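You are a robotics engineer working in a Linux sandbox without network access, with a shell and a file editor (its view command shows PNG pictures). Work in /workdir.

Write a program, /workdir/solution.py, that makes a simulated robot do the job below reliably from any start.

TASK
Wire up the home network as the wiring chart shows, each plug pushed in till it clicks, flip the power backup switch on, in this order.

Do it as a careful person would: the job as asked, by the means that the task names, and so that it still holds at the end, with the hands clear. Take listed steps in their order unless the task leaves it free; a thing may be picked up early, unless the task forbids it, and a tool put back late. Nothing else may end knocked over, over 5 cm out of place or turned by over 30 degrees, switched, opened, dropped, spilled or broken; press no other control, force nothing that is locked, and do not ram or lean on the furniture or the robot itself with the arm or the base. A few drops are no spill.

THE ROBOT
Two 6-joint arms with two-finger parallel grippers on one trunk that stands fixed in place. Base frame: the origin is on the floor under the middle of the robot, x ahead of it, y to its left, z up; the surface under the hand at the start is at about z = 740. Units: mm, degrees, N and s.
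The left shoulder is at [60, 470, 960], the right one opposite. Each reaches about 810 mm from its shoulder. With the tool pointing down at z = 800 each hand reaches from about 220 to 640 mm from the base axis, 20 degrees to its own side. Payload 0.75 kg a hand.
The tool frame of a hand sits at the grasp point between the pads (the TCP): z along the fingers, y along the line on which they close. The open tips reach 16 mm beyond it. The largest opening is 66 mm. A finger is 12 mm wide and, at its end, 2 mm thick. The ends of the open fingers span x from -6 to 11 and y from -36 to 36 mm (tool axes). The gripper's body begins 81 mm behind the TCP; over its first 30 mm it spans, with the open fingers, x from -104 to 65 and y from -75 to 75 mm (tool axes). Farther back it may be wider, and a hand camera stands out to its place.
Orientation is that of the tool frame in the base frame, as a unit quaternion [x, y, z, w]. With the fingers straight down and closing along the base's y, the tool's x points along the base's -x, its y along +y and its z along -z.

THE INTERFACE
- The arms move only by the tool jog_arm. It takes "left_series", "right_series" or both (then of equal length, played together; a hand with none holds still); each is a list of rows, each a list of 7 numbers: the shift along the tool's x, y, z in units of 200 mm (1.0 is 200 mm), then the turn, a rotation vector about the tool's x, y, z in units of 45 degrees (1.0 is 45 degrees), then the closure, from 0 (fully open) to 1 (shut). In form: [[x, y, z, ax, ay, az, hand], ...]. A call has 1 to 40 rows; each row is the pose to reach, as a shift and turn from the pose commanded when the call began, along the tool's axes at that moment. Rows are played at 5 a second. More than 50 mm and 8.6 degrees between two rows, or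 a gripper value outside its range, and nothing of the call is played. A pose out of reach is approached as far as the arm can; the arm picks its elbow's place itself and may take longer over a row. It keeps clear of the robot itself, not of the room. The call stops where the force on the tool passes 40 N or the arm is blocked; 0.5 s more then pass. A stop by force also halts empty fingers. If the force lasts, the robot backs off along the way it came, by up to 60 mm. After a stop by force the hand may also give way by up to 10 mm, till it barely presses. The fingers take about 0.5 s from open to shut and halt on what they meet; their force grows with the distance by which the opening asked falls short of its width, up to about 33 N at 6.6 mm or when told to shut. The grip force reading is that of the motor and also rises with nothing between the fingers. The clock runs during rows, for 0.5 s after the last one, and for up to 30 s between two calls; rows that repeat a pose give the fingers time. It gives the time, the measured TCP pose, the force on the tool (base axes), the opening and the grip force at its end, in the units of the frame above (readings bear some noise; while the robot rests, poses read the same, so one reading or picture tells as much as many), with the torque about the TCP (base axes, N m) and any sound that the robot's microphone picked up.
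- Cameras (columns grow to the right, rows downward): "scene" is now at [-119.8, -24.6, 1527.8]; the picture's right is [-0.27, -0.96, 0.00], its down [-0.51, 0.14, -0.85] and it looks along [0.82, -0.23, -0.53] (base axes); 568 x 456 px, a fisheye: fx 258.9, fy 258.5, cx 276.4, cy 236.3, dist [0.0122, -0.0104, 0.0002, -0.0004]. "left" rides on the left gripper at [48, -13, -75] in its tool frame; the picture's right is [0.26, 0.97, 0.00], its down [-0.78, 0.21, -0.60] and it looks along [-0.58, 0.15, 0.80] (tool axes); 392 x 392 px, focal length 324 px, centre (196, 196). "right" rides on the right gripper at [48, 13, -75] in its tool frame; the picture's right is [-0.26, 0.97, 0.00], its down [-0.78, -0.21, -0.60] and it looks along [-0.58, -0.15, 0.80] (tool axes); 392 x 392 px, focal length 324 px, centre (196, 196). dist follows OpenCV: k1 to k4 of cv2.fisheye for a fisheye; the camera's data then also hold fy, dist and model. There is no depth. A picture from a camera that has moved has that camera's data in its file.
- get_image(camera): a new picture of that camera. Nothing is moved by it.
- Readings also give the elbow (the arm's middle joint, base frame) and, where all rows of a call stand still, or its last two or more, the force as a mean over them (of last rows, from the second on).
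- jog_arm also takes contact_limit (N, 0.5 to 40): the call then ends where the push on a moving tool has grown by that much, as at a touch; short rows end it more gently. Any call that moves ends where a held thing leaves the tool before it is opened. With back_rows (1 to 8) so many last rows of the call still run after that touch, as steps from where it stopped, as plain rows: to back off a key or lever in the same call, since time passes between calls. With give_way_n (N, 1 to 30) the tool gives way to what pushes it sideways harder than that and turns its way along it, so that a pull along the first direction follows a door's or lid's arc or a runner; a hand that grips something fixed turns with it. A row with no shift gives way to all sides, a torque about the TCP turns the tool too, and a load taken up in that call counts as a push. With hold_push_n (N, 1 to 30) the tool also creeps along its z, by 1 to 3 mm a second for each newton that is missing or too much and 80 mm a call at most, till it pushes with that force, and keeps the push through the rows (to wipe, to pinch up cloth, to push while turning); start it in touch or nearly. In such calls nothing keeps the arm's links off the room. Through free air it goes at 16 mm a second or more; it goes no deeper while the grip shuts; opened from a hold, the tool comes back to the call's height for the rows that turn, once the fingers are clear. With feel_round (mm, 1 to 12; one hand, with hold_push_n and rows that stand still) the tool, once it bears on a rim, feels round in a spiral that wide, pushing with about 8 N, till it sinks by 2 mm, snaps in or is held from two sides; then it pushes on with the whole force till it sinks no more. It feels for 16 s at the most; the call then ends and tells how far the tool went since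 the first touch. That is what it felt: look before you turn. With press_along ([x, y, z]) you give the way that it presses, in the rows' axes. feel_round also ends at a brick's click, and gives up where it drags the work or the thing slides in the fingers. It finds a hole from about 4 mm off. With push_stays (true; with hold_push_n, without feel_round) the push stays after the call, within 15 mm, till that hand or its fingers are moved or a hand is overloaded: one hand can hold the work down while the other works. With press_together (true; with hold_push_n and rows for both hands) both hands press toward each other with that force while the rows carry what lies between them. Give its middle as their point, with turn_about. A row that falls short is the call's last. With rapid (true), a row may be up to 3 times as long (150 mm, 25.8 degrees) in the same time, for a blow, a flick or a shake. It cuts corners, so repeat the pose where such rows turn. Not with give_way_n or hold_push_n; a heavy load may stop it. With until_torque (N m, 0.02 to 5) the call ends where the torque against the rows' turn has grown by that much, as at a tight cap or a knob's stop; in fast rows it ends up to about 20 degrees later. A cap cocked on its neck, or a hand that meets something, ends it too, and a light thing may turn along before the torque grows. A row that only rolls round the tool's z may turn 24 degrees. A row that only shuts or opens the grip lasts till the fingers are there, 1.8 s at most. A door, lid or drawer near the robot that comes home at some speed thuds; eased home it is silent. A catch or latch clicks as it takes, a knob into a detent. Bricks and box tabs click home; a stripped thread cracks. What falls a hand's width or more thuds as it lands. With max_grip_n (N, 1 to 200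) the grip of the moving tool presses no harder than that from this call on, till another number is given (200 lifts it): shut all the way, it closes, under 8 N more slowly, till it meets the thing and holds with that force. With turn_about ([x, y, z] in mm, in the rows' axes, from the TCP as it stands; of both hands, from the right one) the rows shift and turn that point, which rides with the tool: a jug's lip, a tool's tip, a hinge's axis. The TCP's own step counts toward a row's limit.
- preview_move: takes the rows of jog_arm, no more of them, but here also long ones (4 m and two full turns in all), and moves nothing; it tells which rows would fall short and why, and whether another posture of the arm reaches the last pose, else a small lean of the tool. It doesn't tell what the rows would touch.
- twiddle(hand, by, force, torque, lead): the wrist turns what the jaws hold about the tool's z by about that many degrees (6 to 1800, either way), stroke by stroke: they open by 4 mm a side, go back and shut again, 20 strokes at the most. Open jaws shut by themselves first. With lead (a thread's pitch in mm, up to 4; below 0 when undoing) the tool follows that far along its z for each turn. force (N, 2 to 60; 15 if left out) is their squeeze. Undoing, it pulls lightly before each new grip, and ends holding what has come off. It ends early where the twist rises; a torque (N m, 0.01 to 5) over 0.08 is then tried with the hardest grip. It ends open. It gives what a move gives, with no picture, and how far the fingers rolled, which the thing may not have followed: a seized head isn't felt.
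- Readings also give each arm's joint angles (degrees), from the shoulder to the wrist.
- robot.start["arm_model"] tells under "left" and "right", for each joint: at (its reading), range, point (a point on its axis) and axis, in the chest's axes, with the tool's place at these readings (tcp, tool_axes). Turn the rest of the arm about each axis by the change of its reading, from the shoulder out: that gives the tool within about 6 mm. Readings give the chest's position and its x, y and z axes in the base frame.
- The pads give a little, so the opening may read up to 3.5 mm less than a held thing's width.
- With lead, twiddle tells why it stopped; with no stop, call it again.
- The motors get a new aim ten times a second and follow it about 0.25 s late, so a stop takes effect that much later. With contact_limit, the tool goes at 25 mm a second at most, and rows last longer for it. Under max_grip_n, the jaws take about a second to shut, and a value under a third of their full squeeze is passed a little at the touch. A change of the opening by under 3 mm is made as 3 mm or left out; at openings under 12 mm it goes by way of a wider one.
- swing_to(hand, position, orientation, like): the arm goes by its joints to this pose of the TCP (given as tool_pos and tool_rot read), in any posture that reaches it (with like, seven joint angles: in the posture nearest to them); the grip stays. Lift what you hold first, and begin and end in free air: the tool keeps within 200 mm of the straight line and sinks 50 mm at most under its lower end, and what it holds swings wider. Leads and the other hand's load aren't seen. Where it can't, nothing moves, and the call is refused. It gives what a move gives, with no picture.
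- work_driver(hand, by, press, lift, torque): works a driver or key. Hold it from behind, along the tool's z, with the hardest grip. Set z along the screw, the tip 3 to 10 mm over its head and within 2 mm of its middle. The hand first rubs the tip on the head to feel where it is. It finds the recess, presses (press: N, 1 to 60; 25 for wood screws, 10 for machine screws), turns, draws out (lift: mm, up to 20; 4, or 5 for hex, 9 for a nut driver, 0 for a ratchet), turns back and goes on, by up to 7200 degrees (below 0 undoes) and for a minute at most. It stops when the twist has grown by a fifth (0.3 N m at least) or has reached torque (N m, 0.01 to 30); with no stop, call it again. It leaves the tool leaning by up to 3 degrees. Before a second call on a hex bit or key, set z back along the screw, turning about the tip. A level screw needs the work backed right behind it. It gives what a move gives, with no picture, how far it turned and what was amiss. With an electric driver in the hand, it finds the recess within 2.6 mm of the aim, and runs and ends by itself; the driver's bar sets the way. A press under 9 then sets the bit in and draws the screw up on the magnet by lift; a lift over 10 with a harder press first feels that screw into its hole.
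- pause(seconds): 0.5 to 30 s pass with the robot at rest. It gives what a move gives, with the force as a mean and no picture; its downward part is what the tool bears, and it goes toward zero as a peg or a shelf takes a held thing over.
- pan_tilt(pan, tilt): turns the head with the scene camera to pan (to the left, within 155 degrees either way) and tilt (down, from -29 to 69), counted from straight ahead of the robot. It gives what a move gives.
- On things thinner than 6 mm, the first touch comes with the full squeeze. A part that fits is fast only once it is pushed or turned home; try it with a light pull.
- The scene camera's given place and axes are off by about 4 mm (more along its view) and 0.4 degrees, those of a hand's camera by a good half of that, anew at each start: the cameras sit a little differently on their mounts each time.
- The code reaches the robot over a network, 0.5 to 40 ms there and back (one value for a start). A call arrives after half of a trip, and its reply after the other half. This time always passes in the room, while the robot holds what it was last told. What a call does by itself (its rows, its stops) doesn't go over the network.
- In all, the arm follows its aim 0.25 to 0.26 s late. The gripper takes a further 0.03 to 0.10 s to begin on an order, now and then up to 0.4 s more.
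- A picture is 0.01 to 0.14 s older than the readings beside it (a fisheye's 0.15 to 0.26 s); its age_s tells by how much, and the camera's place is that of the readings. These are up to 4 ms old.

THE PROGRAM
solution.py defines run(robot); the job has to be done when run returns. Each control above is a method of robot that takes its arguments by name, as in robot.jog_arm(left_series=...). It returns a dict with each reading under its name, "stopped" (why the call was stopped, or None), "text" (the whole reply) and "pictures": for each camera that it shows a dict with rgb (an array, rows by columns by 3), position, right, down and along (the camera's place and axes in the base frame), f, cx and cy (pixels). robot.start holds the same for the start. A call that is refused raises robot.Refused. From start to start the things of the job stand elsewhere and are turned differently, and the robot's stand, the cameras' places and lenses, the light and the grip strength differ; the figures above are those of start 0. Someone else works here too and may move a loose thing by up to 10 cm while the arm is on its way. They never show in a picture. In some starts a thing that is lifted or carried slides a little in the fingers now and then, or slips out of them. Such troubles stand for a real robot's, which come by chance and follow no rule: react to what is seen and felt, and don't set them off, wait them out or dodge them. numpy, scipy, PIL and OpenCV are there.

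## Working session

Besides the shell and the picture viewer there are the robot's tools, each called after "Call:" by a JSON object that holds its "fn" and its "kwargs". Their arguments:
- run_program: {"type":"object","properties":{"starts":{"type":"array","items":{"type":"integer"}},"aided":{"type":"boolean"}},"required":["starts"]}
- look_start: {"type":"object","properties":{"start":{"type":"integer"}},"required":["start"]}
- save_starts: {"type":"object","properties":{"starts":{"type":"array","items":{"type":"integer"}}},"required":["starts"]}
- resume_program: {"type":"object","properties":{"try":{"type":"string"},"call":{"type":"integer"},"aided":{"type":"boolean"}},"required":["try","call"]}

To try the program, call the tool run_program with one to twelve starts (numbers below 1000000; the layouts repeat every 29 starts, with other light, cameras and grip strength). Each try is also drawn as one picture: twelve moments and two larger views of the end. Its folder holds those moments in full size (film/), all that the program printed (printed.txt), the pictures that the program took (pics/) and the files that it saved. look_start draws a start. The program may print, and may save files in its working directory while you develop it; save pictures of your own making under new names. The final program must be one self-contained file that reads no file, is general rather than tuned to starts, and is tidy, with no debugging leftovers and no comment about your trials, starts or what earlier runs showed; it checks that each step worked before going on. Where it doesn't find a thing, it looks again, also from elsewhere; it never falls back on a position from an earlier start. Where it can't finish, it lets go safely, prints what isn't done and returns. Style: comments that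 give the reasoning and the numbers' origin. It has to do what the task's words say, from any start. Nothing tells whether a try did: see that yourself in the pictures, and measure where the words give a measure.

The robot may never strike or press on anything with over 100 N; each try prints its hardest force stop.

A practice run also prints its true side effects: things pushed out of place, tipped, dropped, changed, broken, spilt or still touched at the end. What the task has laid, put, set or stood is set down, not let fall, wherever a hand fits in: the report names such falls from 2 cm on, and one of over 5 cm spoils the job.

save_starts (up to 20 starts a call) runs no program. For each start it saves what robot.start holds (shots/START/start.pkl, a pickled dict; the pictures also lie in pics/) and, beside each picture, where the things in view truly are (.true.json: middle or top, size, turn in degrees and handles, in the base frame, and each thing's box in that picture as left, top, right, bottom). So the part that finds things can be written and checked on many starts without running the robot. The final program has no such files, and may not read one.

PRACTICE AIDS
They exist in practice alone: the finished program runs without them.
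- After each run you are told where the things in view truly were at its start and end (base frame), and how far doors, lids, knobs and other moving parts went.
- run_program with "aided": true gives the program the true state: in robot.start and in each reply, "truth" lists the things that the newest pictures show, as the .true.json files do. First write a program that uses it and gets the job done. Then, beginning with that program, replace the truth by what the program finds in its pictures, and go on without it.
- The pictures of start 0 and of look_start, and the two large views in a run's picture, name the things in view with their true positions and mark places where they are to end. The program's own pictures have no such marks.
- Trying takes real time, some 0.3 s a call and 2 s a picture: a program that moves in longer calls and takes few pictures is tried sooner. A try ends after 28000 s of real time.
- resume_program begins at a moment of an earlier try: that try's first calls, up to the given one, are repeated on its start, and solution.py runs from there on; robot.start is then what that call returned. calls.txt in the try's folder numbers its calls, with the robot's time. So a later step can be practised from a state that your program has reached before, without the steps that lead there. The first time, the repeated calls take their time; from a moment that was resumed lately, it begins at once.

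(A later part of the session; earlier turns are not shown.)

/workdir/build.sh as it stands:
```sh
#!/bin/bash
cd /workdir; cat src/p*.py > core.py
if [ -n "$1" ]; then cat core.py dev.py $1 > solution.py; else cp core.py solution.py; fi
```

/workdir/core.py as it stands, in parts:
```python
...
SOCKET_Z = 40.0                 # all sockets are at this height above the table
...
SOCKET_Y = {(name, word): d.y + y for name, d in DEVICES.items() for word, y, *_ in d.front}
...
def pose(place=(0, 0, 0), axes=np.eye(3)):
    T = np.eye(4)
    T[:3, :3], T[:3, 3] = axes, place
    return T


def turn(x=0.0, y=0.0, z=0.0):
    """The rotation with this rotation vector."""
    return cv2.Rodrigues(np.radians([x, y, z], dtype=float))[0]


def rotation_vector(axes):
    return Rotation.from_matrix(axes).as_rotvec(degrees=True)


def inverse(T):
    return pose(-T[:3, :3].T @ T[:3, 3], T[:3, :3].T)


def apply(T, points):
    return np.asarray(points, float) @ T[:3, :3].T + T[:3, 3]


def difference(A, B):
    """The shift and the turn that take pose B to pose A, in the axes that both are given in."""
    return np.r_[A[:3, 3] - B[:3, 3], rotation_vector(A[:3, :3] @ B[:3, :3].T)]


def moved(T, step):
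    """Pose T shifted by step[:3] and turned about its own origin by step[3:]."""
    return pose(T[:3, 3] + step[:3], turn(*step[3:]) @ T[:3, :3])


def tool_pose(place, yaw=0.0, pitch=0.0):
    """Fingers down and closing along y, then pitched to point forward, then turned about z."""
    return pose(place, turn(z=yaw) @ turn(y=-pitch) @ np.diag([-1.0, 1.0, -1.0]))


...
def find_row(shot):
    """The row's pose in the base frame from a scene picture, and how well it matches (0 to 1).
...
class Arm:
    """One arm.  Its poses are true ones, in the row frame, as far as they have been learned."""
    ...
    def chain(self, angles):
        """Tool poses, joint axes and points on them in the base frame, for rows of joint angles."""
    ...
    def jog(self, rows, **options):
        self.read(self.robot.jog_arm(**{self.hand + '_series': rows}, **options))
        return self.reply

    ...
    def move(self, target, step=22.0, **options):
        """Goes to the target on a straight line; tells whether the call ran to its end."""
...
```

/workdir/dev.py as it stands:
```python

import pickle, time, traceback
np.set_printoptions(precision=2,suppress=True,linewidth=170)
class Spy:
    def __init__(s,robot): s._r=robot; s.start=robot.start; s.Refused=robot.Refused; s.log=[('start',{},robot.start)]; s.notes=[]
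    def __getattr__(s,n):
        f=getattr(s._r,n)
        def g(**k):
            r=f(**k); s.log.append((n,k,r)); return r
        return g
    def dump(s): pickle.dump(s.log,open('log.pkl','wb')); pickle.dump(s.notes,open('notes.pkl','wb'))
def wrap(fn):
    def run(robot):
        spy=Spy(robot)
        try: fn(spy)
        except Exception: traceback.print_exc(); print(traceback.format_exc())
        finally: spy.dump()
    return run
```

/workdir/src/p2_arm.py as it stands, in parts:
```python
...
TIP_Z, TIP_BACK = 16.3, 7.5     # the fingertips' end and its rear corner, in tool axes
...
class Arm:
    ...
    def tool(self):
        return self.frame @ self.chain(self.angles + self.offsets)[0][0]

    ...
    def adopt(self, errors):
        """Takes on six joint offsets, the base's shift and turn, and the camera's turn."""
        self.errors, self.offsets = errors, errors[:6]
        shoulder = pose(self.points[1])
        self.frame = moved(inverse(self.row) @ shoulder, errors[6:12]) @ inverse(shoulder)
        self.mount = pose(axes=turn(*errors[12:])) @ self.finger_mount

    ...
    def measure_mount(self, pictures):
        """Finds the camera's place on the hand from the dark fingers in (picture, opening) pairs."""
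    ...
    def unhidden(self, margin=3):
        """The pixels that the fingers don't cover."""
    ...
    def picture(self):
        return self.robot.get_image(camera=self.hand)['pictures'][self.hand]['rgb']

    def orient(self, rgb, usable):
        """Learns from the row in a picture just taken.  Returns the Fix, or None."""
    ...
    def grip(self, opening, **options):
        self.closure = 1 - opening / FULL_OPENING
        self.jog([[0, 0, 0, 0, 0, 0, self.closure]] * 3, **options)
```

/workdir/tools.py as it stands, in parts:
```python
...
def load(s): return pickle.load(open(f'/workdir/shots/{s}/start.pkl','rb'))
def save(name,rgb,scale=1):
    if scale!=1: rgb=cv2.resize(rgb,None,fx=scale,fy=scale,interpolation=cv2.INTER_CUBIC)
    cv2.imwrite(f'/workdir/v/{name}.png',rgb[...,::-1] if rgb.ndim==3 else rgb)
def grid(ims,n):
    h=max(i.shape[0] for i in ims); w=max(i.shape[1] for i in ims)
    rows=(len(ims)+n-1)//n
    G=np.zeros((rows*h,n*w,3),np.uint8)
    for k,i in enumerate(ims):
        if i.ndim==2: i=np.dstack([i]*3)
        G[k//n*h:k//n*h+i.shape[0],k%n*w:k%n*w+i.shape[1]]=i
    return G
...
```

Call:
{"fn": "run_program", "kwargs": {"starts": [0,2]}}

```text
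start 0: the program ran to its end; ended at 176 s after 122 calls; force stops 0; side effects: none; picture: runs/008_start0/film.png
truly, at the start (base frame, mm): yellow network lead middle [392.0, 312.0, 743.0]; yellow network plug middle [526.0, 315.0, 746.0], turned -99.0 degrees; yellow network plug middle [515.0, 254.0, 746.0], turned -102.0 degrees; orange power lead middle [365.0, 107.0, 743.0]; orange power plug middle [456.0, 146.0, 746.0], turned -84.0 degrees; orange power plug middle [462.0, 85.0, 746.0], turned -84.0 degrees; black power lead middle [297.0, 338.0, 745.0]; black power plug middle [392.0, 361.0, 746.0], turned -91.0 degrees; black power plug middle [387.0, 338.0, 750.0], turned -71.0 degrees; blue network lead middle [290.0, -149.0, 743.0]; blue network plug middle [398.0, -131.0, 746.0], turned -97.0 degrees; blue network plug middle [391.0, -192.0, 746.0], turned -97.0 degrees; purple usb lead middle [396.0, -240.0, 743.0]; purple usb plug middle [505.0, -246.0, 745.0], turned -111.0 degrees; green audio lead middle [390.0, -56.0, 743.0]; green audio plug middle [507.0, -28.0, 745.0], turned -91.0 degrees
truly, at the end (base frame, mm): yellow network lead middle [392.0, 312.0, 743.0]; orange power lead middle [365.0, 107.0, 743.0]; orange power plug middle [456.0, 146.0, 746.0], turned -84.0 degrees; orange power plug middle [462.0, 85.0, 746.0], turned -84.0 degrees; black power lead middle [297.0, 338.0, 745.0]; blue network lead middle [290.0, -149.0, 743.0]; blue network plug middle [398.0, -131.0, 746.0], turned -97.0 degrees; purple usb lead middle [396.0, -240.0, 743.0]; green audio lead middle [390.0, -56.0, 743.0]; green audio plug middle [507.0, -28.0, 745.0], turned -91.0 degrees; memory module middle [400.0, -615.0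, 769.0], turned -90.0 degrees; memory module middle [444.0, -615.0, 769.0], turned -90.0 degrees; network card middle [484.0, -612.0, 778.0], turned -90.0 degrees; blue tape gun middle [412.0, 614.0, 769.0], turned 10.0 degrees; graphics card middle [540.0, -614.0, 782.0], turned -90.0 degrees; slotted foam holder middle [518.0, -615.0, 754.0], turned -90.0 degrees
truly, parts that move: power backup switch turns from -11 (shut) to 11 (open) degrees: -11 at the start, -11 to -11 on the way, -11 at the end
 0.05,  0.04,  0.47])) 0.55
483.0 [ 1.08  0.61 -3.98  0.58  0.01 -0.04] (129, array([ 0.39, -0.57,  0.04, -0.01,  0.06,  0.12]), array([ 0.34, -0.37,  0.05,  0.01,  0.03,  0.1 ])) 0.41
515.0 [-2.62 -0.81  3.59  0.08  0.08  0.04] (149, array([-1.78,  0.53,  2.33, -0.55,  0.2 ,  0.3 ]), array([-1.01,  0.33,  1.49, -0.43,  0.13,  0.29])) 0.33
554.0 [ 3.11  0.82  0.46 -0.15 -0.02 -0.07] (177, array([-0.03,  1.02,  0.26, -0.  ,  0.08, -0.19]), array([ 0.02,  0.73,  0.14, -0.01,  0.05, -0.13])) 0.35
495.0 [-2.    1.11 -5.3   0.26 -0.1  -0.08] (205, array([ 0.33, -0.68,  0.4 ,  0.03,  0.05, -0.16]), array([ 0.21, -0.48,  0.25,  0.03,  0.04, -0.11])) 0.31
[ -0.15  -0.2   -0.12   2.47  -1.85  -3.27 -20.03  13.61   0.72  -0.35   0.44   0.21   0.01   0.03   0.03]
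right [-3.72 -2.26  5.62  0.1   0.02 -0.  ]
400.0 [-0.5  -0.8  -0.7   0.15  0.24 -0.45] (157, array([-16.03,   7.5 ,   5.14,   3.34,   0.34,  -2.08]), array([-2.24, -0.21, -0.03,  0.12, -0.03, -0.01])) 0.37
412.0 [-2.53  1.05  1.72  0.28  0.21 -0.12] (226, array([-4.71, -1.36, -4.67, -0.15, -0.61,  0.12]), array([-0.56, -0.04, -0.82, -0.  , -0.14,  0.02])) 0.38
317.0 [ 3.35 -1.81  0.26 -0.07 -0.3   0.02] (182, array([-2.83,  1.48,  1.32, -0.37,  0.28, -0.1 ]), array([-1.65,  0.73,  0.92, -0.17,  0.28, -0.14])) 0.39
454.0 [-3.22 -0.45 -2.22 -0.18  0.02  0.12] (160, array([-0.71,  3.03, -0.19, -0.42,  0.26, -0.67]), array([-0.09,  2.16, -0.13, -0.29,  0.16, -0.55])) 0.33
471.0 [ 0.12 -1.66 -4.71 -0.85  0.07 -0.07] (137, array([ 2.39,  3.69, -1.29, -0.38, -0.05, -0.77]), array([ 2.62,  3.08, -1.09, -0.35,  0.03, -0.69])) 0.37
501.0 [ 0.6   1.32  3.75  0.29 -0.02  0.02] (205, array([ 2.12,  0.25, -1.52, -0.04,  0.09, -0.2 ]), array([ 0.81, -0.04, -0.96,  0.03,  0.07, -0.04])) 0.34
539.0 [ 0.52 -0.02 -0.67 -0.25 -0.01  0.16] (180, array([ 0.51, -0.54, -0.81,  0.06,  0.21,  0.25]), array([ 0.17, -0.38, -0.34,  0.08,  0.14,  0.2 ])) 0.23
479.0 [-0.44  0.18 -4.63  0.02  0.16  0.01] (221, array([ 0.38,  0.15, -0.07, -0.17,  0.02, -0.14]), array([ 0.24,  0.16,  0.07, -0.11,  0.03, -0.09])) 0.22
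[ -0.19   0.     0.16   2.1   -1.82   1.06 -19.83   5.82   1.73   0.2    0.07  -0.28  -0.    -0.09   0.01]
[3.23 0.85 0.48][3.37 0.82 1.61][2.4  0.65 0.64][3.25 1.32 2.63][1.13 0.62 2.08]
[1.05 1.07 5.88][1.39 2.29 1.59][1.22 0.76 1.75][9.05 2.57 6.45][3.73 5.23 2.41]
[3.36 1.02 2.26][2.85 1.6  1.12][5.41 0.99 0.5 ][4.12 0.76 1.72][0.81 0.65 1.56]
[0.87 0.98 1.14][8.34 2.63 1.14][0.96 0.94 5.17][2.31 1.74 1.11][7.05 2.74 2.6 ]

start 2: the program ran to its end; ended at 175 s after 122 calls; force stops 0; side effects: none; picture: runs/008_start2/film.png
truly, at the start (base frame, mm): yellow network lead middle [334.0, 132.0, 743.0]; yellow network plug middle [469.0, 127.0, 746.0], turned -106.0 degrees; yellow network plug middle [452.0, 67.0, 746.0], turned -106.0 degrees; orange power lead middle [413.0, 3.0, 743.0]; orange power plug middle [511.0, 14.0, 746.0], turned -102.0 degrees; orange power plug middle [499.0, -47.0, 746.0], turned -102.0 degrees; black power lead middle [419.0, 359.0, 743.0]; black power plug middle [517.0, 369.0, 746.0], turned -103.0 degrees; black power plug middle [504.0, 309.0, 746.0], turned -103.0 degrees; blue network lead middle [324.0, -277.0, 743.0]; blue network plug middle [430.0, -245.0, 746.0], turned -90.0 degrees; blue network plug middle [430.0, -307.0, 746.0], turned -90.0 degrees; purple usb lead middle [404.0, -394.0, 743.0]; purple usb plug middle [495.0, -335.0, 745.0], turned -74.0 degrees; purple usb plug middle [513.0, -395.0, 745.0], turned -74.0 degrees; green audio lead middle [387.0, -126.0, 743.0]
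truly, at the end (base frame, mm): yellow network lead middle [334.0, 132.0, 743.0]; yellow network plug middle [469.0, 127.0, 746.0], turned -106.0 degrees; yellow network plug middle [452.0, 67.0, 746.0], turned -106.0 degrees; orange power lead middle [413.0, 3.0, 743.0]; orange power plug middle [511.0, 14.0, 746.0], turned -102.0 degrees; orange power plug middle [499.0, -47.0, 746.0], turned -102.0 degrees; black power lead middle [419.0, 359.0, 743.0]; blue network lead middle [324.0, -277.0, 743.0]; blue network plug middle [430.0, -245.0, 746.0], turned -90.0 degrees; blue network plug middle [430.0, -307.0, 746.0], turned -90.0 degrees; purple usb lead middle [404.0, -394.0, 743.0]; purple usb plug middle [495.0, -335.0, 745.0], turned -74.0 degrees; purple usb plug middle [513.0, -395.0, 745.0], turned -74.0 degrees; green audio lead middle [387.0, -126.0, 743.0]; power backup switch middle [606.0, 145.0, 811.0], turned to -11.0 degrees (shut -11.0, open 11.0); blue tape gun middle [412.0, 514.0, 769.0], turned 10.0 degrees
truly, parts that move: power backup switch turns from -11 (shut) to 11 (open) degrees: -11 at the start, -11 to -11 on the way, -11 at the end; brown carton back wall turns from 90 (shut) to 0 (open) degrees: 178 at the start, 178 to 178 on the way, 178 at the end; brown carton back bottom flap turns from 90 (shut) to 0 (open) degrees: 0 at the start, 0 to 0 on the way, 0 at the end
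0.46]), array([-0.21,  0.47,  0.6 ,  0.09,  0.24, -0.3 ])) 0.43
469.0 [ 0.63  1.25 -5.1   0.74  0.51 -0.25] (104, array([-0.16,  0.67,  1.55, -0.05,  0.57, -0.12]), array([ 0.12,  0.47,  1.51, -0.05,  0.44, -0.09])) 0.35
500.0 [-0.4   0.58  3.94 -0.2  -0.4   0.56] (125, array([-0.59, -0.06, -0.07,  0.09,  0.31,  0.1 ]), array([-0.06, -0.01,  0.21,  0.06,  0.2 ,  0.1 ])) 0.32
539.0 [ 0.56 -0.29 -0.46 -0.07 -0.04 -0.61] (136, array([-2.16, -1.17,  0.48,  0.12,  0.28,  0.41]), array([-1.64, -0.94,  0.42,  0.12,  0.24,  0.34])) 0.33
481.0 [-1.09  1.3  -4.19  0.73  0.16  0.61] (170, array([-0.22,  0.05,  0.13,  0.08,  0.19,  0.11]), array([-0.14, -0.06,  0.15,  0.04,  0.14,  0.08])) 0.22
[ 0.01  0.28  0.16 -0.7   1.4  -0.75  1.7   1.68  3.29 -0.08  0.04 -0.01  0.01  0.06  0.01]
right [-1.82 -1.8   0.25 -0.07 -0.01  0.3 ]
400.0 [ 0.53 -0.2   0.1   0.47  0.24 -0.07] (175, array([ 0.38, -1.21,  4.2 ,  1.72,  3.06, -0.7 ]), array([ 1.85, -0.8 ,  2.95,  0.12,  0.76,  0.1 ])) 0.46
407.0 [-0.34 -0.38  0.35  0.28  0.22  0.23] (189, array([ 0.48, -2.79,  1.82,  0.44,  0.41,  0.42]), array([ 0.3 , -0.57,  0.32,  0.07,  0.12,  0.13])) 0.46
312.0 [ 1.36 -1.55  3.26 -0.71  0.56 -0.34] (150, array([ 0.53, -1.18,  0.07, -0.23,  0.23, -0.  ]), array([ 0.08, -0.52,  0.06, -0.04,  0.18,  0.07])) 0.24
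450.0 [-2.47 -1.19 -2.94 -0.32  0.4   0.13] (239, array([ 1.05, -0.27,  1.42,  0.02,  0.42,  0.09]), array([ 0.32, -0.01,  0.56, -0.  ,  0.26,  0.06])) 0.34
468.0 [ 0.79 -1.81 -2.6  -0.51 -0.39 -0.22] (201, array([ 0.91,  0.98,  1.48, -0.07,  0.57,  0.02]), array([ 0.69,  0.66,  1.44, -0.06,  0.47,  0.01])) 0.31
499.0 [-0.29  1.17  2.15  0.09 -0.1   0.33] (200, array([-0.18, -0.77,  0.46,  0.  ,  0.11,  0.18]), array([ 0.09, -0.57,  0.3 ,  0.  ,  0.08,  0.13])) 0.35
538.0 [-0.39  0.51  0.43  0.07  0.17  0.15] (172, array([ 0.3 , -0.55,  0.19,  0.01,  0.08,  0.13]), array([ 0.13, -0.46,  0.14,  0.03,  0.05,  0.13])) 0.34
480.0 [-1.71 -0.39 -3.56 -0.14 -0.13  0.24] (185, array([-1.15, -0.17,  0.42,  0.01,  0.01, -0.01]), array([-0.88, -0.01,  0.3 , -0.  ,  0.  , -0.03])) 0.23
[-0.39 -0.11  0.08  3.58  1.17 -2.39  2.68 -1.48  1.38  0.36  0.24 -0.56  0.04  0.1  -0.02]
[3.07 1.4  1.83][5.02 0.83 1.1 ][4.23 1.41 0.79][3.06 1.2  2.17][0.27 1.71 2.3 ]
[2.23 1.21 1.19][1.61 4.29 2.  ][1.22 3.29 1.43][8.18 0.81 2.97][3.18 1.97 1.67]
[2.52 2.76 1.78][1.21 0.91 0.98][1.4  2.21 2.52][1.16 1.05 2.35][1.65 0.58 1.49]
[1.15 1.04 1.92][5.7  4.62 1.53][0.72 0.26 1.04][4.35 3.32 1.37][7.21 1.24 3.26]
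```

```bash
cd /workdir; cat > e2.py <<'E'
def main(robot):
    arms=[Arm(robot,h,pose((0,0,0))) for h in('left','right')]
    for a in arms: a.move(tool_pose((300,420*a.side,1050)))
    for a,y,p in((arms[0],330,22),(arms[1],-60,33)):
        a.move(tool_pose((480,y,830),0,p))
        q=a.angles.copy();c=np.zeros(6);D=[]
        amp=np.array([.6,2,1.2,1.2,1.2,1.2])
        seq=list(np.linspace(0,1,9)[1:])+list(np.linspace(1,-1,25)[1:])+list(np.linspace(-1,1,25)[1:])+[1]*4+[0,0,0,0,-1,-1,-1,0,0,0,.5,.5,.3,.3,.6,.6,.8,.8]
        for s in seq:
            T=a.chain([q+c,q+amp*s])[0];c=amp*s;st=inverse(T[0])@T[1]
            a.jog([[*st[:3,3]/200,*rotation_vector(st[:3,:3])/45,0]]*2)
            D.append(np.r_[a.reply['time'],c,a.angles-q,a.reply[a.hand+'_force']])
        robot.notes.append(np.array(D))
        a.move(tool_pose((300,420*a.side,1050)))
run=wrap(main)
E
./build.sh e2.py
cat > plot.py <<'E'
import numpy as np, cv2
def plot(curves,size=(380,380),title='',eq=False):
    W,H=size;im=np.full((H,W,3),255,np.uint8)
    A=np.vstack([np.c_[x,y] for x,y,*_ in curves]);lo,hi=np.nanmin(A,0),np.nanmax(A,0)+1e-9
    f=lambda x,y:np.c_[20+(np.array(x)-lo[0])/(hi-lo)[0]*(W-40),H-20-(np.array(y)-lo[1])/(hi-lo)[1]*(H-40)].round().astype(np.int32)
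    z=f([0],[0])[0];cv2.line(im,(z[0],0),(z[0],H),(200,200,200));cv2.line(im,(0,z[1]),(W,z[1]),(200,200,200))
    for x,y,c,*o in curves:
        p=f(x,y)
        if not o: cv2.polylines(im,[p],False,c,1,cv2.LINE_AA)
        for q in p: cv2.circle(im,tuple(q),o[0] if o else 2,c,-1)
    cv2.putText(im,f'{title} x[{lo[0]:.2f},{hi[0]:.2f}] y[{lo[1]:.2f},{hi[1]:.2f}]',(2,12),0,.42,(0,0,0))
    return im
E
```

```text
(no output)
```

Call:
{"fn": "run_program", "kwargs": {"starts": [0], "aided": true}}

```text
start 0: the program ran to its end; ended at 170 s after 162 calls; force stops 0; side effects: none; picture: runs/009_start0/film.png
truly, at the start (base frame, mm): yellow network lead middle [392.0, 312.0, 743.0]; yellow network plug middle [526.0, 315.0, 746.0], turned -99.0 degrees; yellow network plug middle [515.0, 254.0, 746.0], turned -102.0 degrees; orange power lead middle [365.0, 107.0, 743.0]; orange power plug middle [456.0, 146.0, 746.0], turned -84.0 degrees; orange power plug middle [462.0, 85.0, 746.0], turned -84.0 degrees; black power lead middle [297.0, 338.0, 745.0]; black power plug middle [392.0, 361.0, 746.0], turned -91.0 degrees; black power plug middle [387.0, 338.0, 750.0], turned -71.0 degrees; blue network lead middle [290.0, -149.0, 743.0]; blue network plug middle [398.0, -131.0, 746.0], turned -97.0 degrees; blue network plug middle [391.0, -192.0, 746.0], turned -97.0 degrees; purple usb lead middle [396.0, -240.0, 743.0]; purple usb plug middle [505.0, -246.0, 745.0], turned -111.0 degrees; green audio lead middle [390.0, -56.0, 743.0]; green audio plug middle [507.0, -28.0, 745.0], turned -91.0 degrees
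truly, at the end (base frame, mm): yellow network lead middle [392.0, 312.0, 743.0]; yellow network plug middle [526.0, 315.0, 746.0], turned -99.0 degrees; yellow network plug middle [515.0, 254.0, 746.0], turned -102.0 degrees; orange power lead middle [365.0, 107.0, 743.0]; orange power plug middle [456.0, 146.0, 746.0], turned -84.0 degrees; orange power plug middle [462.0, 85.0, 746.0], turned -84.0 degrees; black power lead middle [297.0, 338.0, 745.0]; black power plug middle [392.0, 361.0, 746.0], turned -91.0 degrees; black power plug middle [387.0, 338.0, 750.0], turned -71.0 degrees; blue network lead middle [290.0, -149.0, 743.0]; blue network plug middle [398.0, -131.0, 746.0], turned -97.0 degrees; blue network plug middle [391.0, -192.0, 746.0], turned -97.0 degrees; purple usb lead middle [396.0, -240.0, 743.0]; purple usb plug middle [483.0, -304.0, 745.0], turned -111.0 degrees; green audio lead middle [390.0, -56.0, 743.0]; power backup switch middle [606.0, 245.0, 811.0], turned to -11.0 degrees (shut -11.0, open 11.0)
truly, parts that move: power backup switch turns from -11 (shut) to 11 (open) degrees: -11 at the start, -11 to -11 on the way, -11 at the end
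```

```bash
cd /workdir; cat > t2.py <<'E'
from tools import *
from plot import plot
N=pickle.load(open('runs/009_start0/notes.pkl','rb'));ims=[]
for D in N:
    for j in range(6): ims.append(plot([(D[:60,1+j],D[:60,7+j],(200,0,0)),(D[59:,1+j],D[59:,7+j],(0,0,200))],title=f'J{j+1}'))
save('a',grid(ims,4))
np.set_printoptions(precision=2,suppress=True,linewidth=170);print(N[0][55:,:13])
E
python t2.py
```

```text
[[63.3   0.6   2.    1.2   1.2   1.2   1.2   0.72  1.85  0.48  0.18  0.93  2.39]
 [64.2   0.6   2.    1.2   1.2   1.2   1.2   0.7   1.88  0.48  0.32  0.99  2.24]
 [65.1   0.6   2.    1.2   1.2   1.2   1.2   0.74  1.86  0.54  0.31  0.94  2.18]
 [66.    0.6   2.    1.2   1.2   1.2   1.2   0.75  1.88  0.59  0.26  0.88  2.24]
 [67.    0.6   2.    1.2   1.2   1.2   1.2   0.74  1.91  0.56  0.42  0.97  2.1 ]
 [67.9   0.    0.    0.    0.    0.    0.    0.37  1.89 -0.03 -0.77  0.17  1.12]
 [68.8   0.    0.    0.    0.    0.    0.    0.38  1.85 -0.09 -0.9   0.19  1.35]
 [69.7   0.    0.    0.    0.    0.    0.    0.37  1.85 -0.2  -0.83  0.29  1.27]
 [70.6   0.    0.    0.    0.    0.    0.    0.35  1.76 -0.19 -0.75  0.19  1.18]
 [71.6  -0.6  -2.   -1.2  -1.2  -1.2  -1.2  -0.55 -0.39 -0.98 -0.85 -1.17 -1.33]
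 [72.5  -0.6  -2.   -1.2  -1.2  -1.2  -1.2  -0.49 -0.41 -1.04 -1.19 -1.11 -1.01]
 [73.4  -0.6  -2.   -1.2  -1.2  -1.2  -1.2  -0.46 -0.5  -1.06 -1.14 -0.99 -1.04]
 [74.3   0.    0.    0.    0.    0.    0.   -0.13 -0.37 -0.46 -0.48 -0.61  0.4 ]
 [75.2   0.    0.    0.    0.    0.    0.   -0.11 -0.34 -0.45 -0.41 -0.55  0.46]
 [76.2   0.    0.    0.    0.    0.    0.   -0.14 -0.3  -0.35 -0.43 -0.69  0.36]
 [77.1   0.3   1.    0.6   0.6   0.6   0.6   0.2   0.73  0.06 -0.08  0.16  0.89]
 [78.    0.3   1.    0.6   0.6   0.6   0.6   0.23  0.77  0.02 -0.16  0.32  0.97]
 [79.    0.18  0.6   0.36  0.36  0.36  0.36  0.26  0.78  0.08 -0.56  0.24  1.34]
 [79.9   0.18  0.6   0.36  0.36  0.36  0.36  0.28  0.79  0.08 -0.57  0.23  1.37]
 [80.8   0.36  1.2   0.72  0.72  0.72  0.72  0.25  0.92  0.18  0.73  0.26  0.74]
 [81.7   0.36  1.2   0.72  0.72  0.72  0.72  0.26  0.99  0.06  0.84  0.55  0.63]
 [82.6   0.48  1.6   0.96  0.96  0.96  0.96  0.51  1.57  0.24  0.8   0.71  1.42]
 [83.6   0.48  1.6   0.96  0.96  0.96  0.96  0.58  1.6   0.25  0.55  0.76  1.69]]
```

View /workdir/v/a.png

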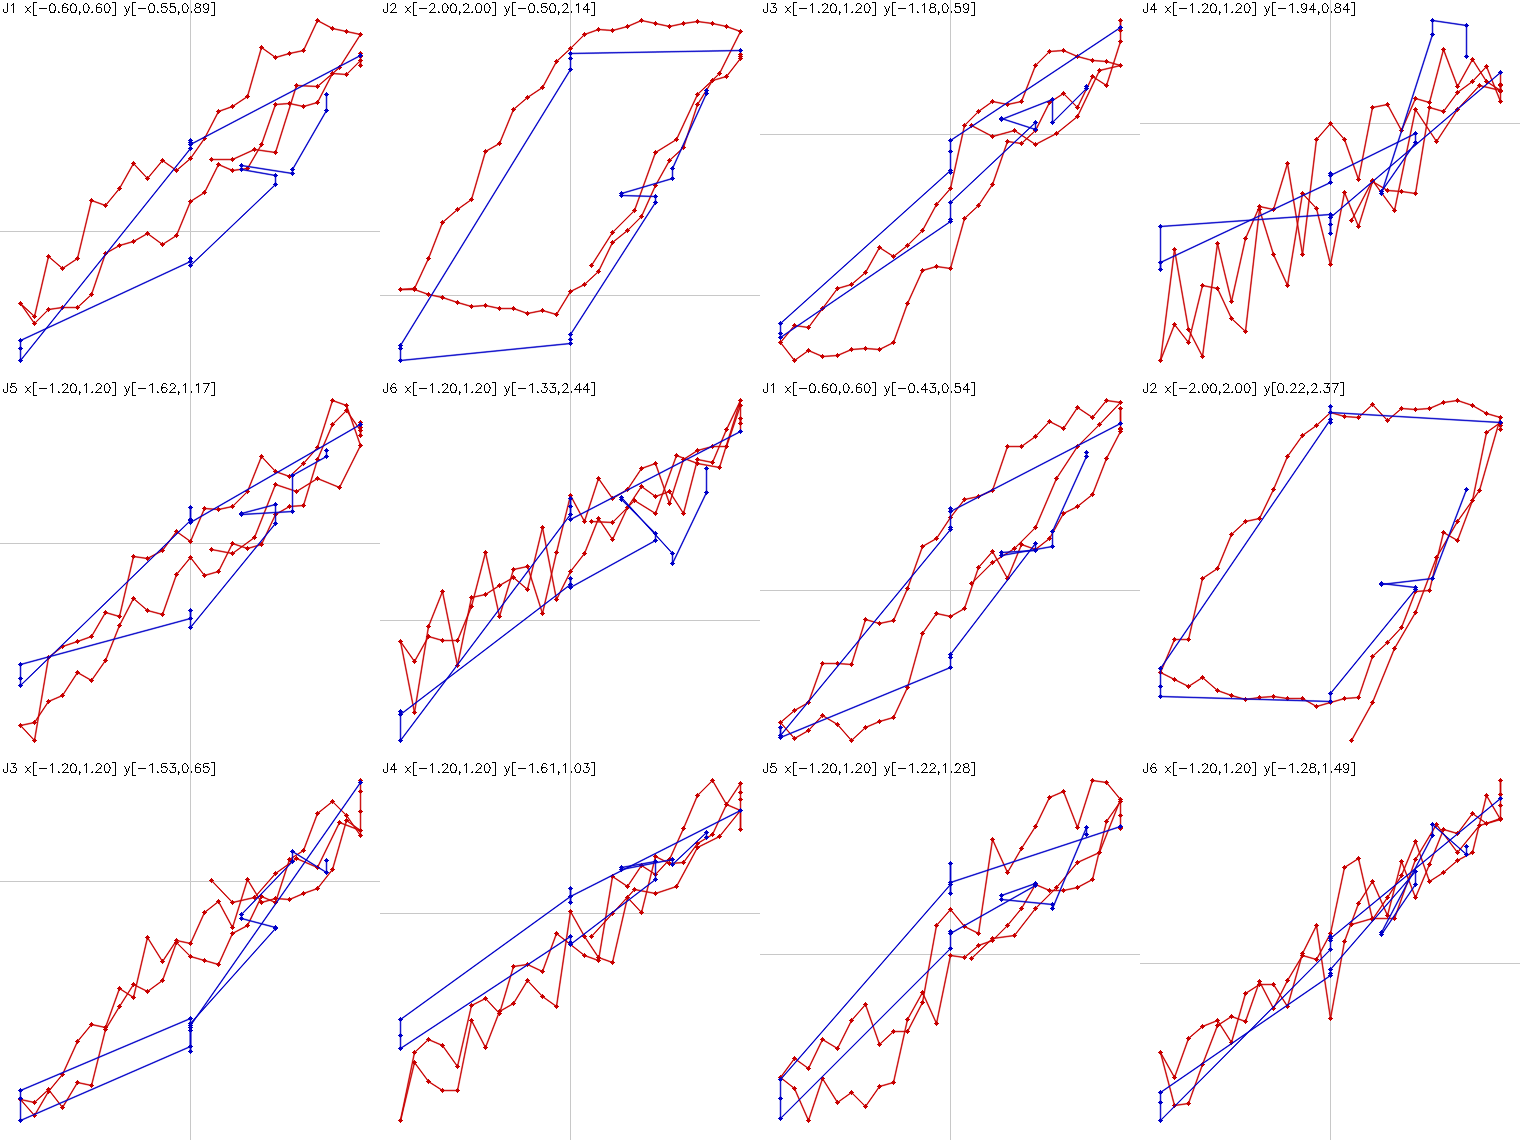

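```bash
cd /workdir; cat > t2.py <<'E'
from core import *
import pickle
np.set_printoptions(precision=2,suppress=True,linewidth=170)
L=pickle.load(open('runs/009_start0/log.pkl','rb'))
class Rb: start=L[0][2]
for h,i0 in(('left',4),('right',83)):
    a=Arm(Rb,h,pose());I=[i for i,(n,k,r) in enumerate(L) if n=='jog_arm' and h+'_series' in k and len(k[h+'_series'])==2][:56]
    X=np.array([np.r_[L[i][2][h+'_tool_pos'],rotation_vector(Rotation.from_quat(L[i][2][h+'_tool_rot']).as_matrix()@tool_pose((0,0,0),0,25)[:3,:3].T),L[i][2][h+'_joint angles']] for i in I])
    for seg in(slice(22,32),slice(46,56)):
        Y=X[seg];t=np.arange(len(Y));r=Y-np.polyval(np.polyfit(t,Y,1),t[:,None]);print(h,r.std(0))
    print(X[46:56])
E
python t2.py
```

```text
left [0.31 0.54 0.55 0.17 0.11 0.12 0.06 0.06 0.   0.04 0.3  0.14 0.25]
left [0.48 0.39 0.54 0.09 0.15 0.13 0.06 0.05 0.   0.05 0.17 0.11 0.18]
[[480.5  330.1  825.9    0.1    3.44   0.61  22.1   20.2    0.   113.9  -18.4   27.1   37.7 ]
 [479.   330.7  824.1    0.21   3.68   0.63  22.1   20.4    0.   114.1  -18.4   27.1   37.7 ]
 [478.5  330.1  823.3    0.19   3.8    0.75  22.3   20.5    0.   114.2  -18.5   27.1   38.  ]
 [476.5  329.8  820.9    0.44   4.27   0.68  22.4   20.7    0.   114.2  -18.4   27.4   38.  ]
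 [474.3  329.6  818.4    0.3    4.83   0.77  22.4   20.9    0.   114.3  -17.7   27.4   37.5 ]
 [473.8  330.   817.4    0.2    4.96   1.22  22.4   21.1    0.   114.4  -17.9   27.4   38.2 ]
 [472.3  330.6  814.8    0.37   5.55   1.49  22.4   21.3    0.   114.4  -17.7   27.6   38.2 ]
 [469.7  330.8  812.4    0.6    6.11   1.54  22.5   21.5    0.   114.5  -17.5   28.    38.2 ]
 [469.5  330.8  812.2    0.57   6.23   1.65  22.5   21.5    0.   114.5  -17.4   28.    38.2 ]
 [468.2  331.2  810.3    0.66   6.36   1.79  22.5   21.7    0.   114.7  -17.5   28.    38.5 ]]
right [0.39 0.48 0.88 0.11 0.12 0.11 0.04 0.07 0.   0.05 0.14 0.09 0.18]
right [0.22 0.33 0.74 0.11 0.09 0.05 0.03 0.08 0.   0.09 0.08 0.08 0.09]
[[479.8  -64.3  817.7   -1.43  -7.63  -0.43  52.7   44.7    0.    74.2  -36.9   47.5   75.  ]
 [478.9  -65.3  815.8   -1.52  -7.16  -0.57  52.7   44.9    0.    74.2  -36.6   47.8   75.  ]
 [477.6  -66.1  813.9   -1.69  -7.05  -0.84  52.8   44.9    0.    74.4  -36.5   47.8   75.1 ]
 [476.4  -66.8  811.2   -1.92  -6.58  -0.89  52.8   45.1    0.    74.4  -36.3   47.9   75.1 ]
 [475.4  -67.7  809.7   -2.    -6.46  -1.03  52.8   45.2    0.    74.7  -36.3   47.9   75.3 ]
 [474.1  -68.2  805.7   -2.2   -6.21  -1.19  52.9   45.5    0.    74.7  -36.2   48.    75.4 ]
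 [472.9  -69.   804.7   -2.31  -5.99  -1.22  52.9   45.5    0.    75.   -36.2   48.    75.6 ]
 [471.8  -69.8  801.7   -2.51  -5.74  -1.38  53.    45.8    0.    75.   -36.    48.1   75.7 ]
 [469.8  -70.9  797.5   -3.07  -5.27  -1.5   53.    46.1    0.    75.   -35.8   48.4   75.5 ]
 [469.1  -70.3  797.3   -3.05  -5.16  -1.62  53.1   46.2    0.    75.   -35.8   48.4   75.8 ]]
```

```bash
cd /workdir; sed -i 's/^SLACK = .*/SLACK = np.array([.13, 1.0, .22, .15, .2, .1])/' src/p2_arm.py
cat >> dev.py <<'E'
import os
START=int(os.getcwd().split('start')[-1]) if 'start' in os.getcwd() else 0
YOFFS={2:-100,3:-50,11:100,12:50,14:-100,17:-50,19:100}
ORIGIN=np.array([548,85+YOFFS.get(START%29,0),740.])
E
cat > e0.py <<'E'
def boot(robot,hands=('left','right')):
    arms=[Arm(robot,h,pose((0,0,0))) for h in('left','right')]
    for a in arms: a.move(tool_pose((300,420*a.side,1050)))
    robot.pan_tilt(pan=0,tilt=48)
    row,sc=find_row(robot.get_image(camera='scene')['pictures']['scene'])
    for a in arms:
        if a.hand not in hands: continue
        a.row=row;a.adopt(a.errors);s=a.side;y0=-row[1,3]
        P=[]
        a.move(tool_pose((-150,y0+250*s,170),0,10));P.append((a.picture(),a.opening));a.grip(30);P.append((a.picture(),a.opening));a.measure_mount(P);a.grip(66)
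        for x,y,z,yaw,p in((-150,250,170,0,10),(-100,330,130,-25,5),(-110,300,60,-20,30),(-80,200,60,20,20),(-140,130,120,25,25),(-90,60,110,-20,25),(-60,30,60,0,35),(-160,50,70,-15,20)):
            a.move(tool_pose((x,y0+y*s,z),yaw*s,p));a.orient(a.picture(),a.unhidden())
        a.move(tool_pose((-200,y0+420*s,250)))
    return {a.hand:a for a in arms},row
def truth(robot,a,name,near,cams=None):
    for c in cams or (a.hand,'scene'):
        r=robot.get_image(camera=c)
        ts=[t for t in r['truth'] if t['name']==name and np.linalg.norm(t['centre']-ORIGIN-near)<35]
        if ts:
            t=min(ts,key=lambda t:np.linalg.norm(t['centre']-ORIGIN-near))
            return pose(t['centre']-ORIGIN,turn(z=t['yaw']+90)@turn(y=t['tilt']-90))
E
cat > e3.py <<'E'
def main(robot):
    h,name,c,yaw,p,sock,L=(('left','yellow network plug',(515,254),-12,22,('modem','LAN'),51),('left','orange power plug',(456,146),6,22,('power backup','9V'),48),('right','purple usb plug',(505,-246),-21,22,('desktop disk','USB'),47),('right','green audio plug',(506,-90),0,30,('mini computer','AUDIO'),52))[START//29%4]
    arms,row=boot(robot,[h]);a=arms[h]
    P=pose(np.r_[c,746]-ORIGIN,turn(z=yaw))
    R=tool_pose((0,0,0),yaw,p);g=pose(apply(P,(0,0,0))*[1,1,0]+[0,0,1.2])@R@pose((-TIP_BACK,0,-TIP_Z));g=pose(-6*P[:3,0])@g
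    a.grip(34);a.move(pose((-20,0,100))@g);a.move(pose((0,0,25))@g);a.orient(a.picture(),a.unhidden());a.move(pose((0,0,5))@g);a.move(g);print('at',difference(a.tool,g));a.picture()
    a.grip(0);print(a.opening);a.picture()
    a.move(pose((-25,0,40))@a.tool)
    H=[inverse(a.tool)@truth(robot,a,name,a.tool[:3,3])]
    S=pose((-L/2,SOCKET_Y[sock],SOCKET_Z))
    def hand():
        return moved(H[-1],np.mean([difference(x,H[-1]) for x in H],0))
    for dy,dz,push,feel in((0,0,14,4),(1.5,0,14,4),(0,1.5,14,4),(0,-1.5,14,4),(-3,0,14,4),(0,3,14,4),(0,-3,14,4),(3,3,14,6),(0,0,14,0),(0,1.2,14,0),(1.2,0,14,0)):
        G=pose((0,dy,dz))@S
        a.move(pose((-32,0,0))@G@inverse(hand()));H=H[-1:]
        for x in(-22,-14,-8,-3):
            a.move(pose((x,0,0))@G@inverse(hand()))
            if x==-22: a.orient(a.picture(),a.unhidden());H=[]
            T=truth(robot,a,name,a.tool[:3,3]);H.append(inverse(a.tool)@T)
        e=difference(a.tool@hand()@pose((L/2,0,0)),S@pose((L/2,0,0)));t0=a.reply['time']
        k=dict(feel_round=feel) if feel else {}
        r=a.jog([[0]*6+[1]]*(10 if feel else 15),hold_push_n=push,press_along=list(a.tool[0,:3]),**k);a.lag=np.zeros(6)
        T=truth(robot,a,name,a.tool[:3,3])
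        print(e[[0,1,2,4,5]].round(1),feel,f"{r['time']-t0:.0f}s",r.get('heard'),(r['stopped'] or '')[22:52],r.get(f'the {h} tool went since the first touch'),np.round(r[h+'_mean force']),difference(T,S)[[0,1,2,4]].round(),difference(inverse(a.tool)@T,hand())[[0,2,4]].round(1),flush=True)
        if not r.get('heard') and difference(T,S)[0]>4:
            r=a.jog([[0]*6+[1]]*10,hold_push_n=26,press_along=list(a.tool[0,:3]));T=truth(robot,a,name,a.tool[:3,3]);print('   again',r.get('heard'),(r['stopped'] or '')[22:52],np.round(r[h+'_mean force']),difference(T,S)[[0,1,2,4]].round())
        ok=a.move(pose((-30,0,0))@a.tool,step=4)
        if not ok: print('   pull',a.reply['stopped'][:90],a.reply.get('heard'));ok=a.move(pose((-30,0,0))@a.tool,step=4)
        T=truth(robot,a,name,a.tool[:3,3])
        if T is None or not ok or a.opening<5: print('stuck',a.opening);break
        H=[inverse(a.tool)@T]
run=wrap(main)
E
./build.sh "e0.py e3.py"
```

```text
(no output)
```

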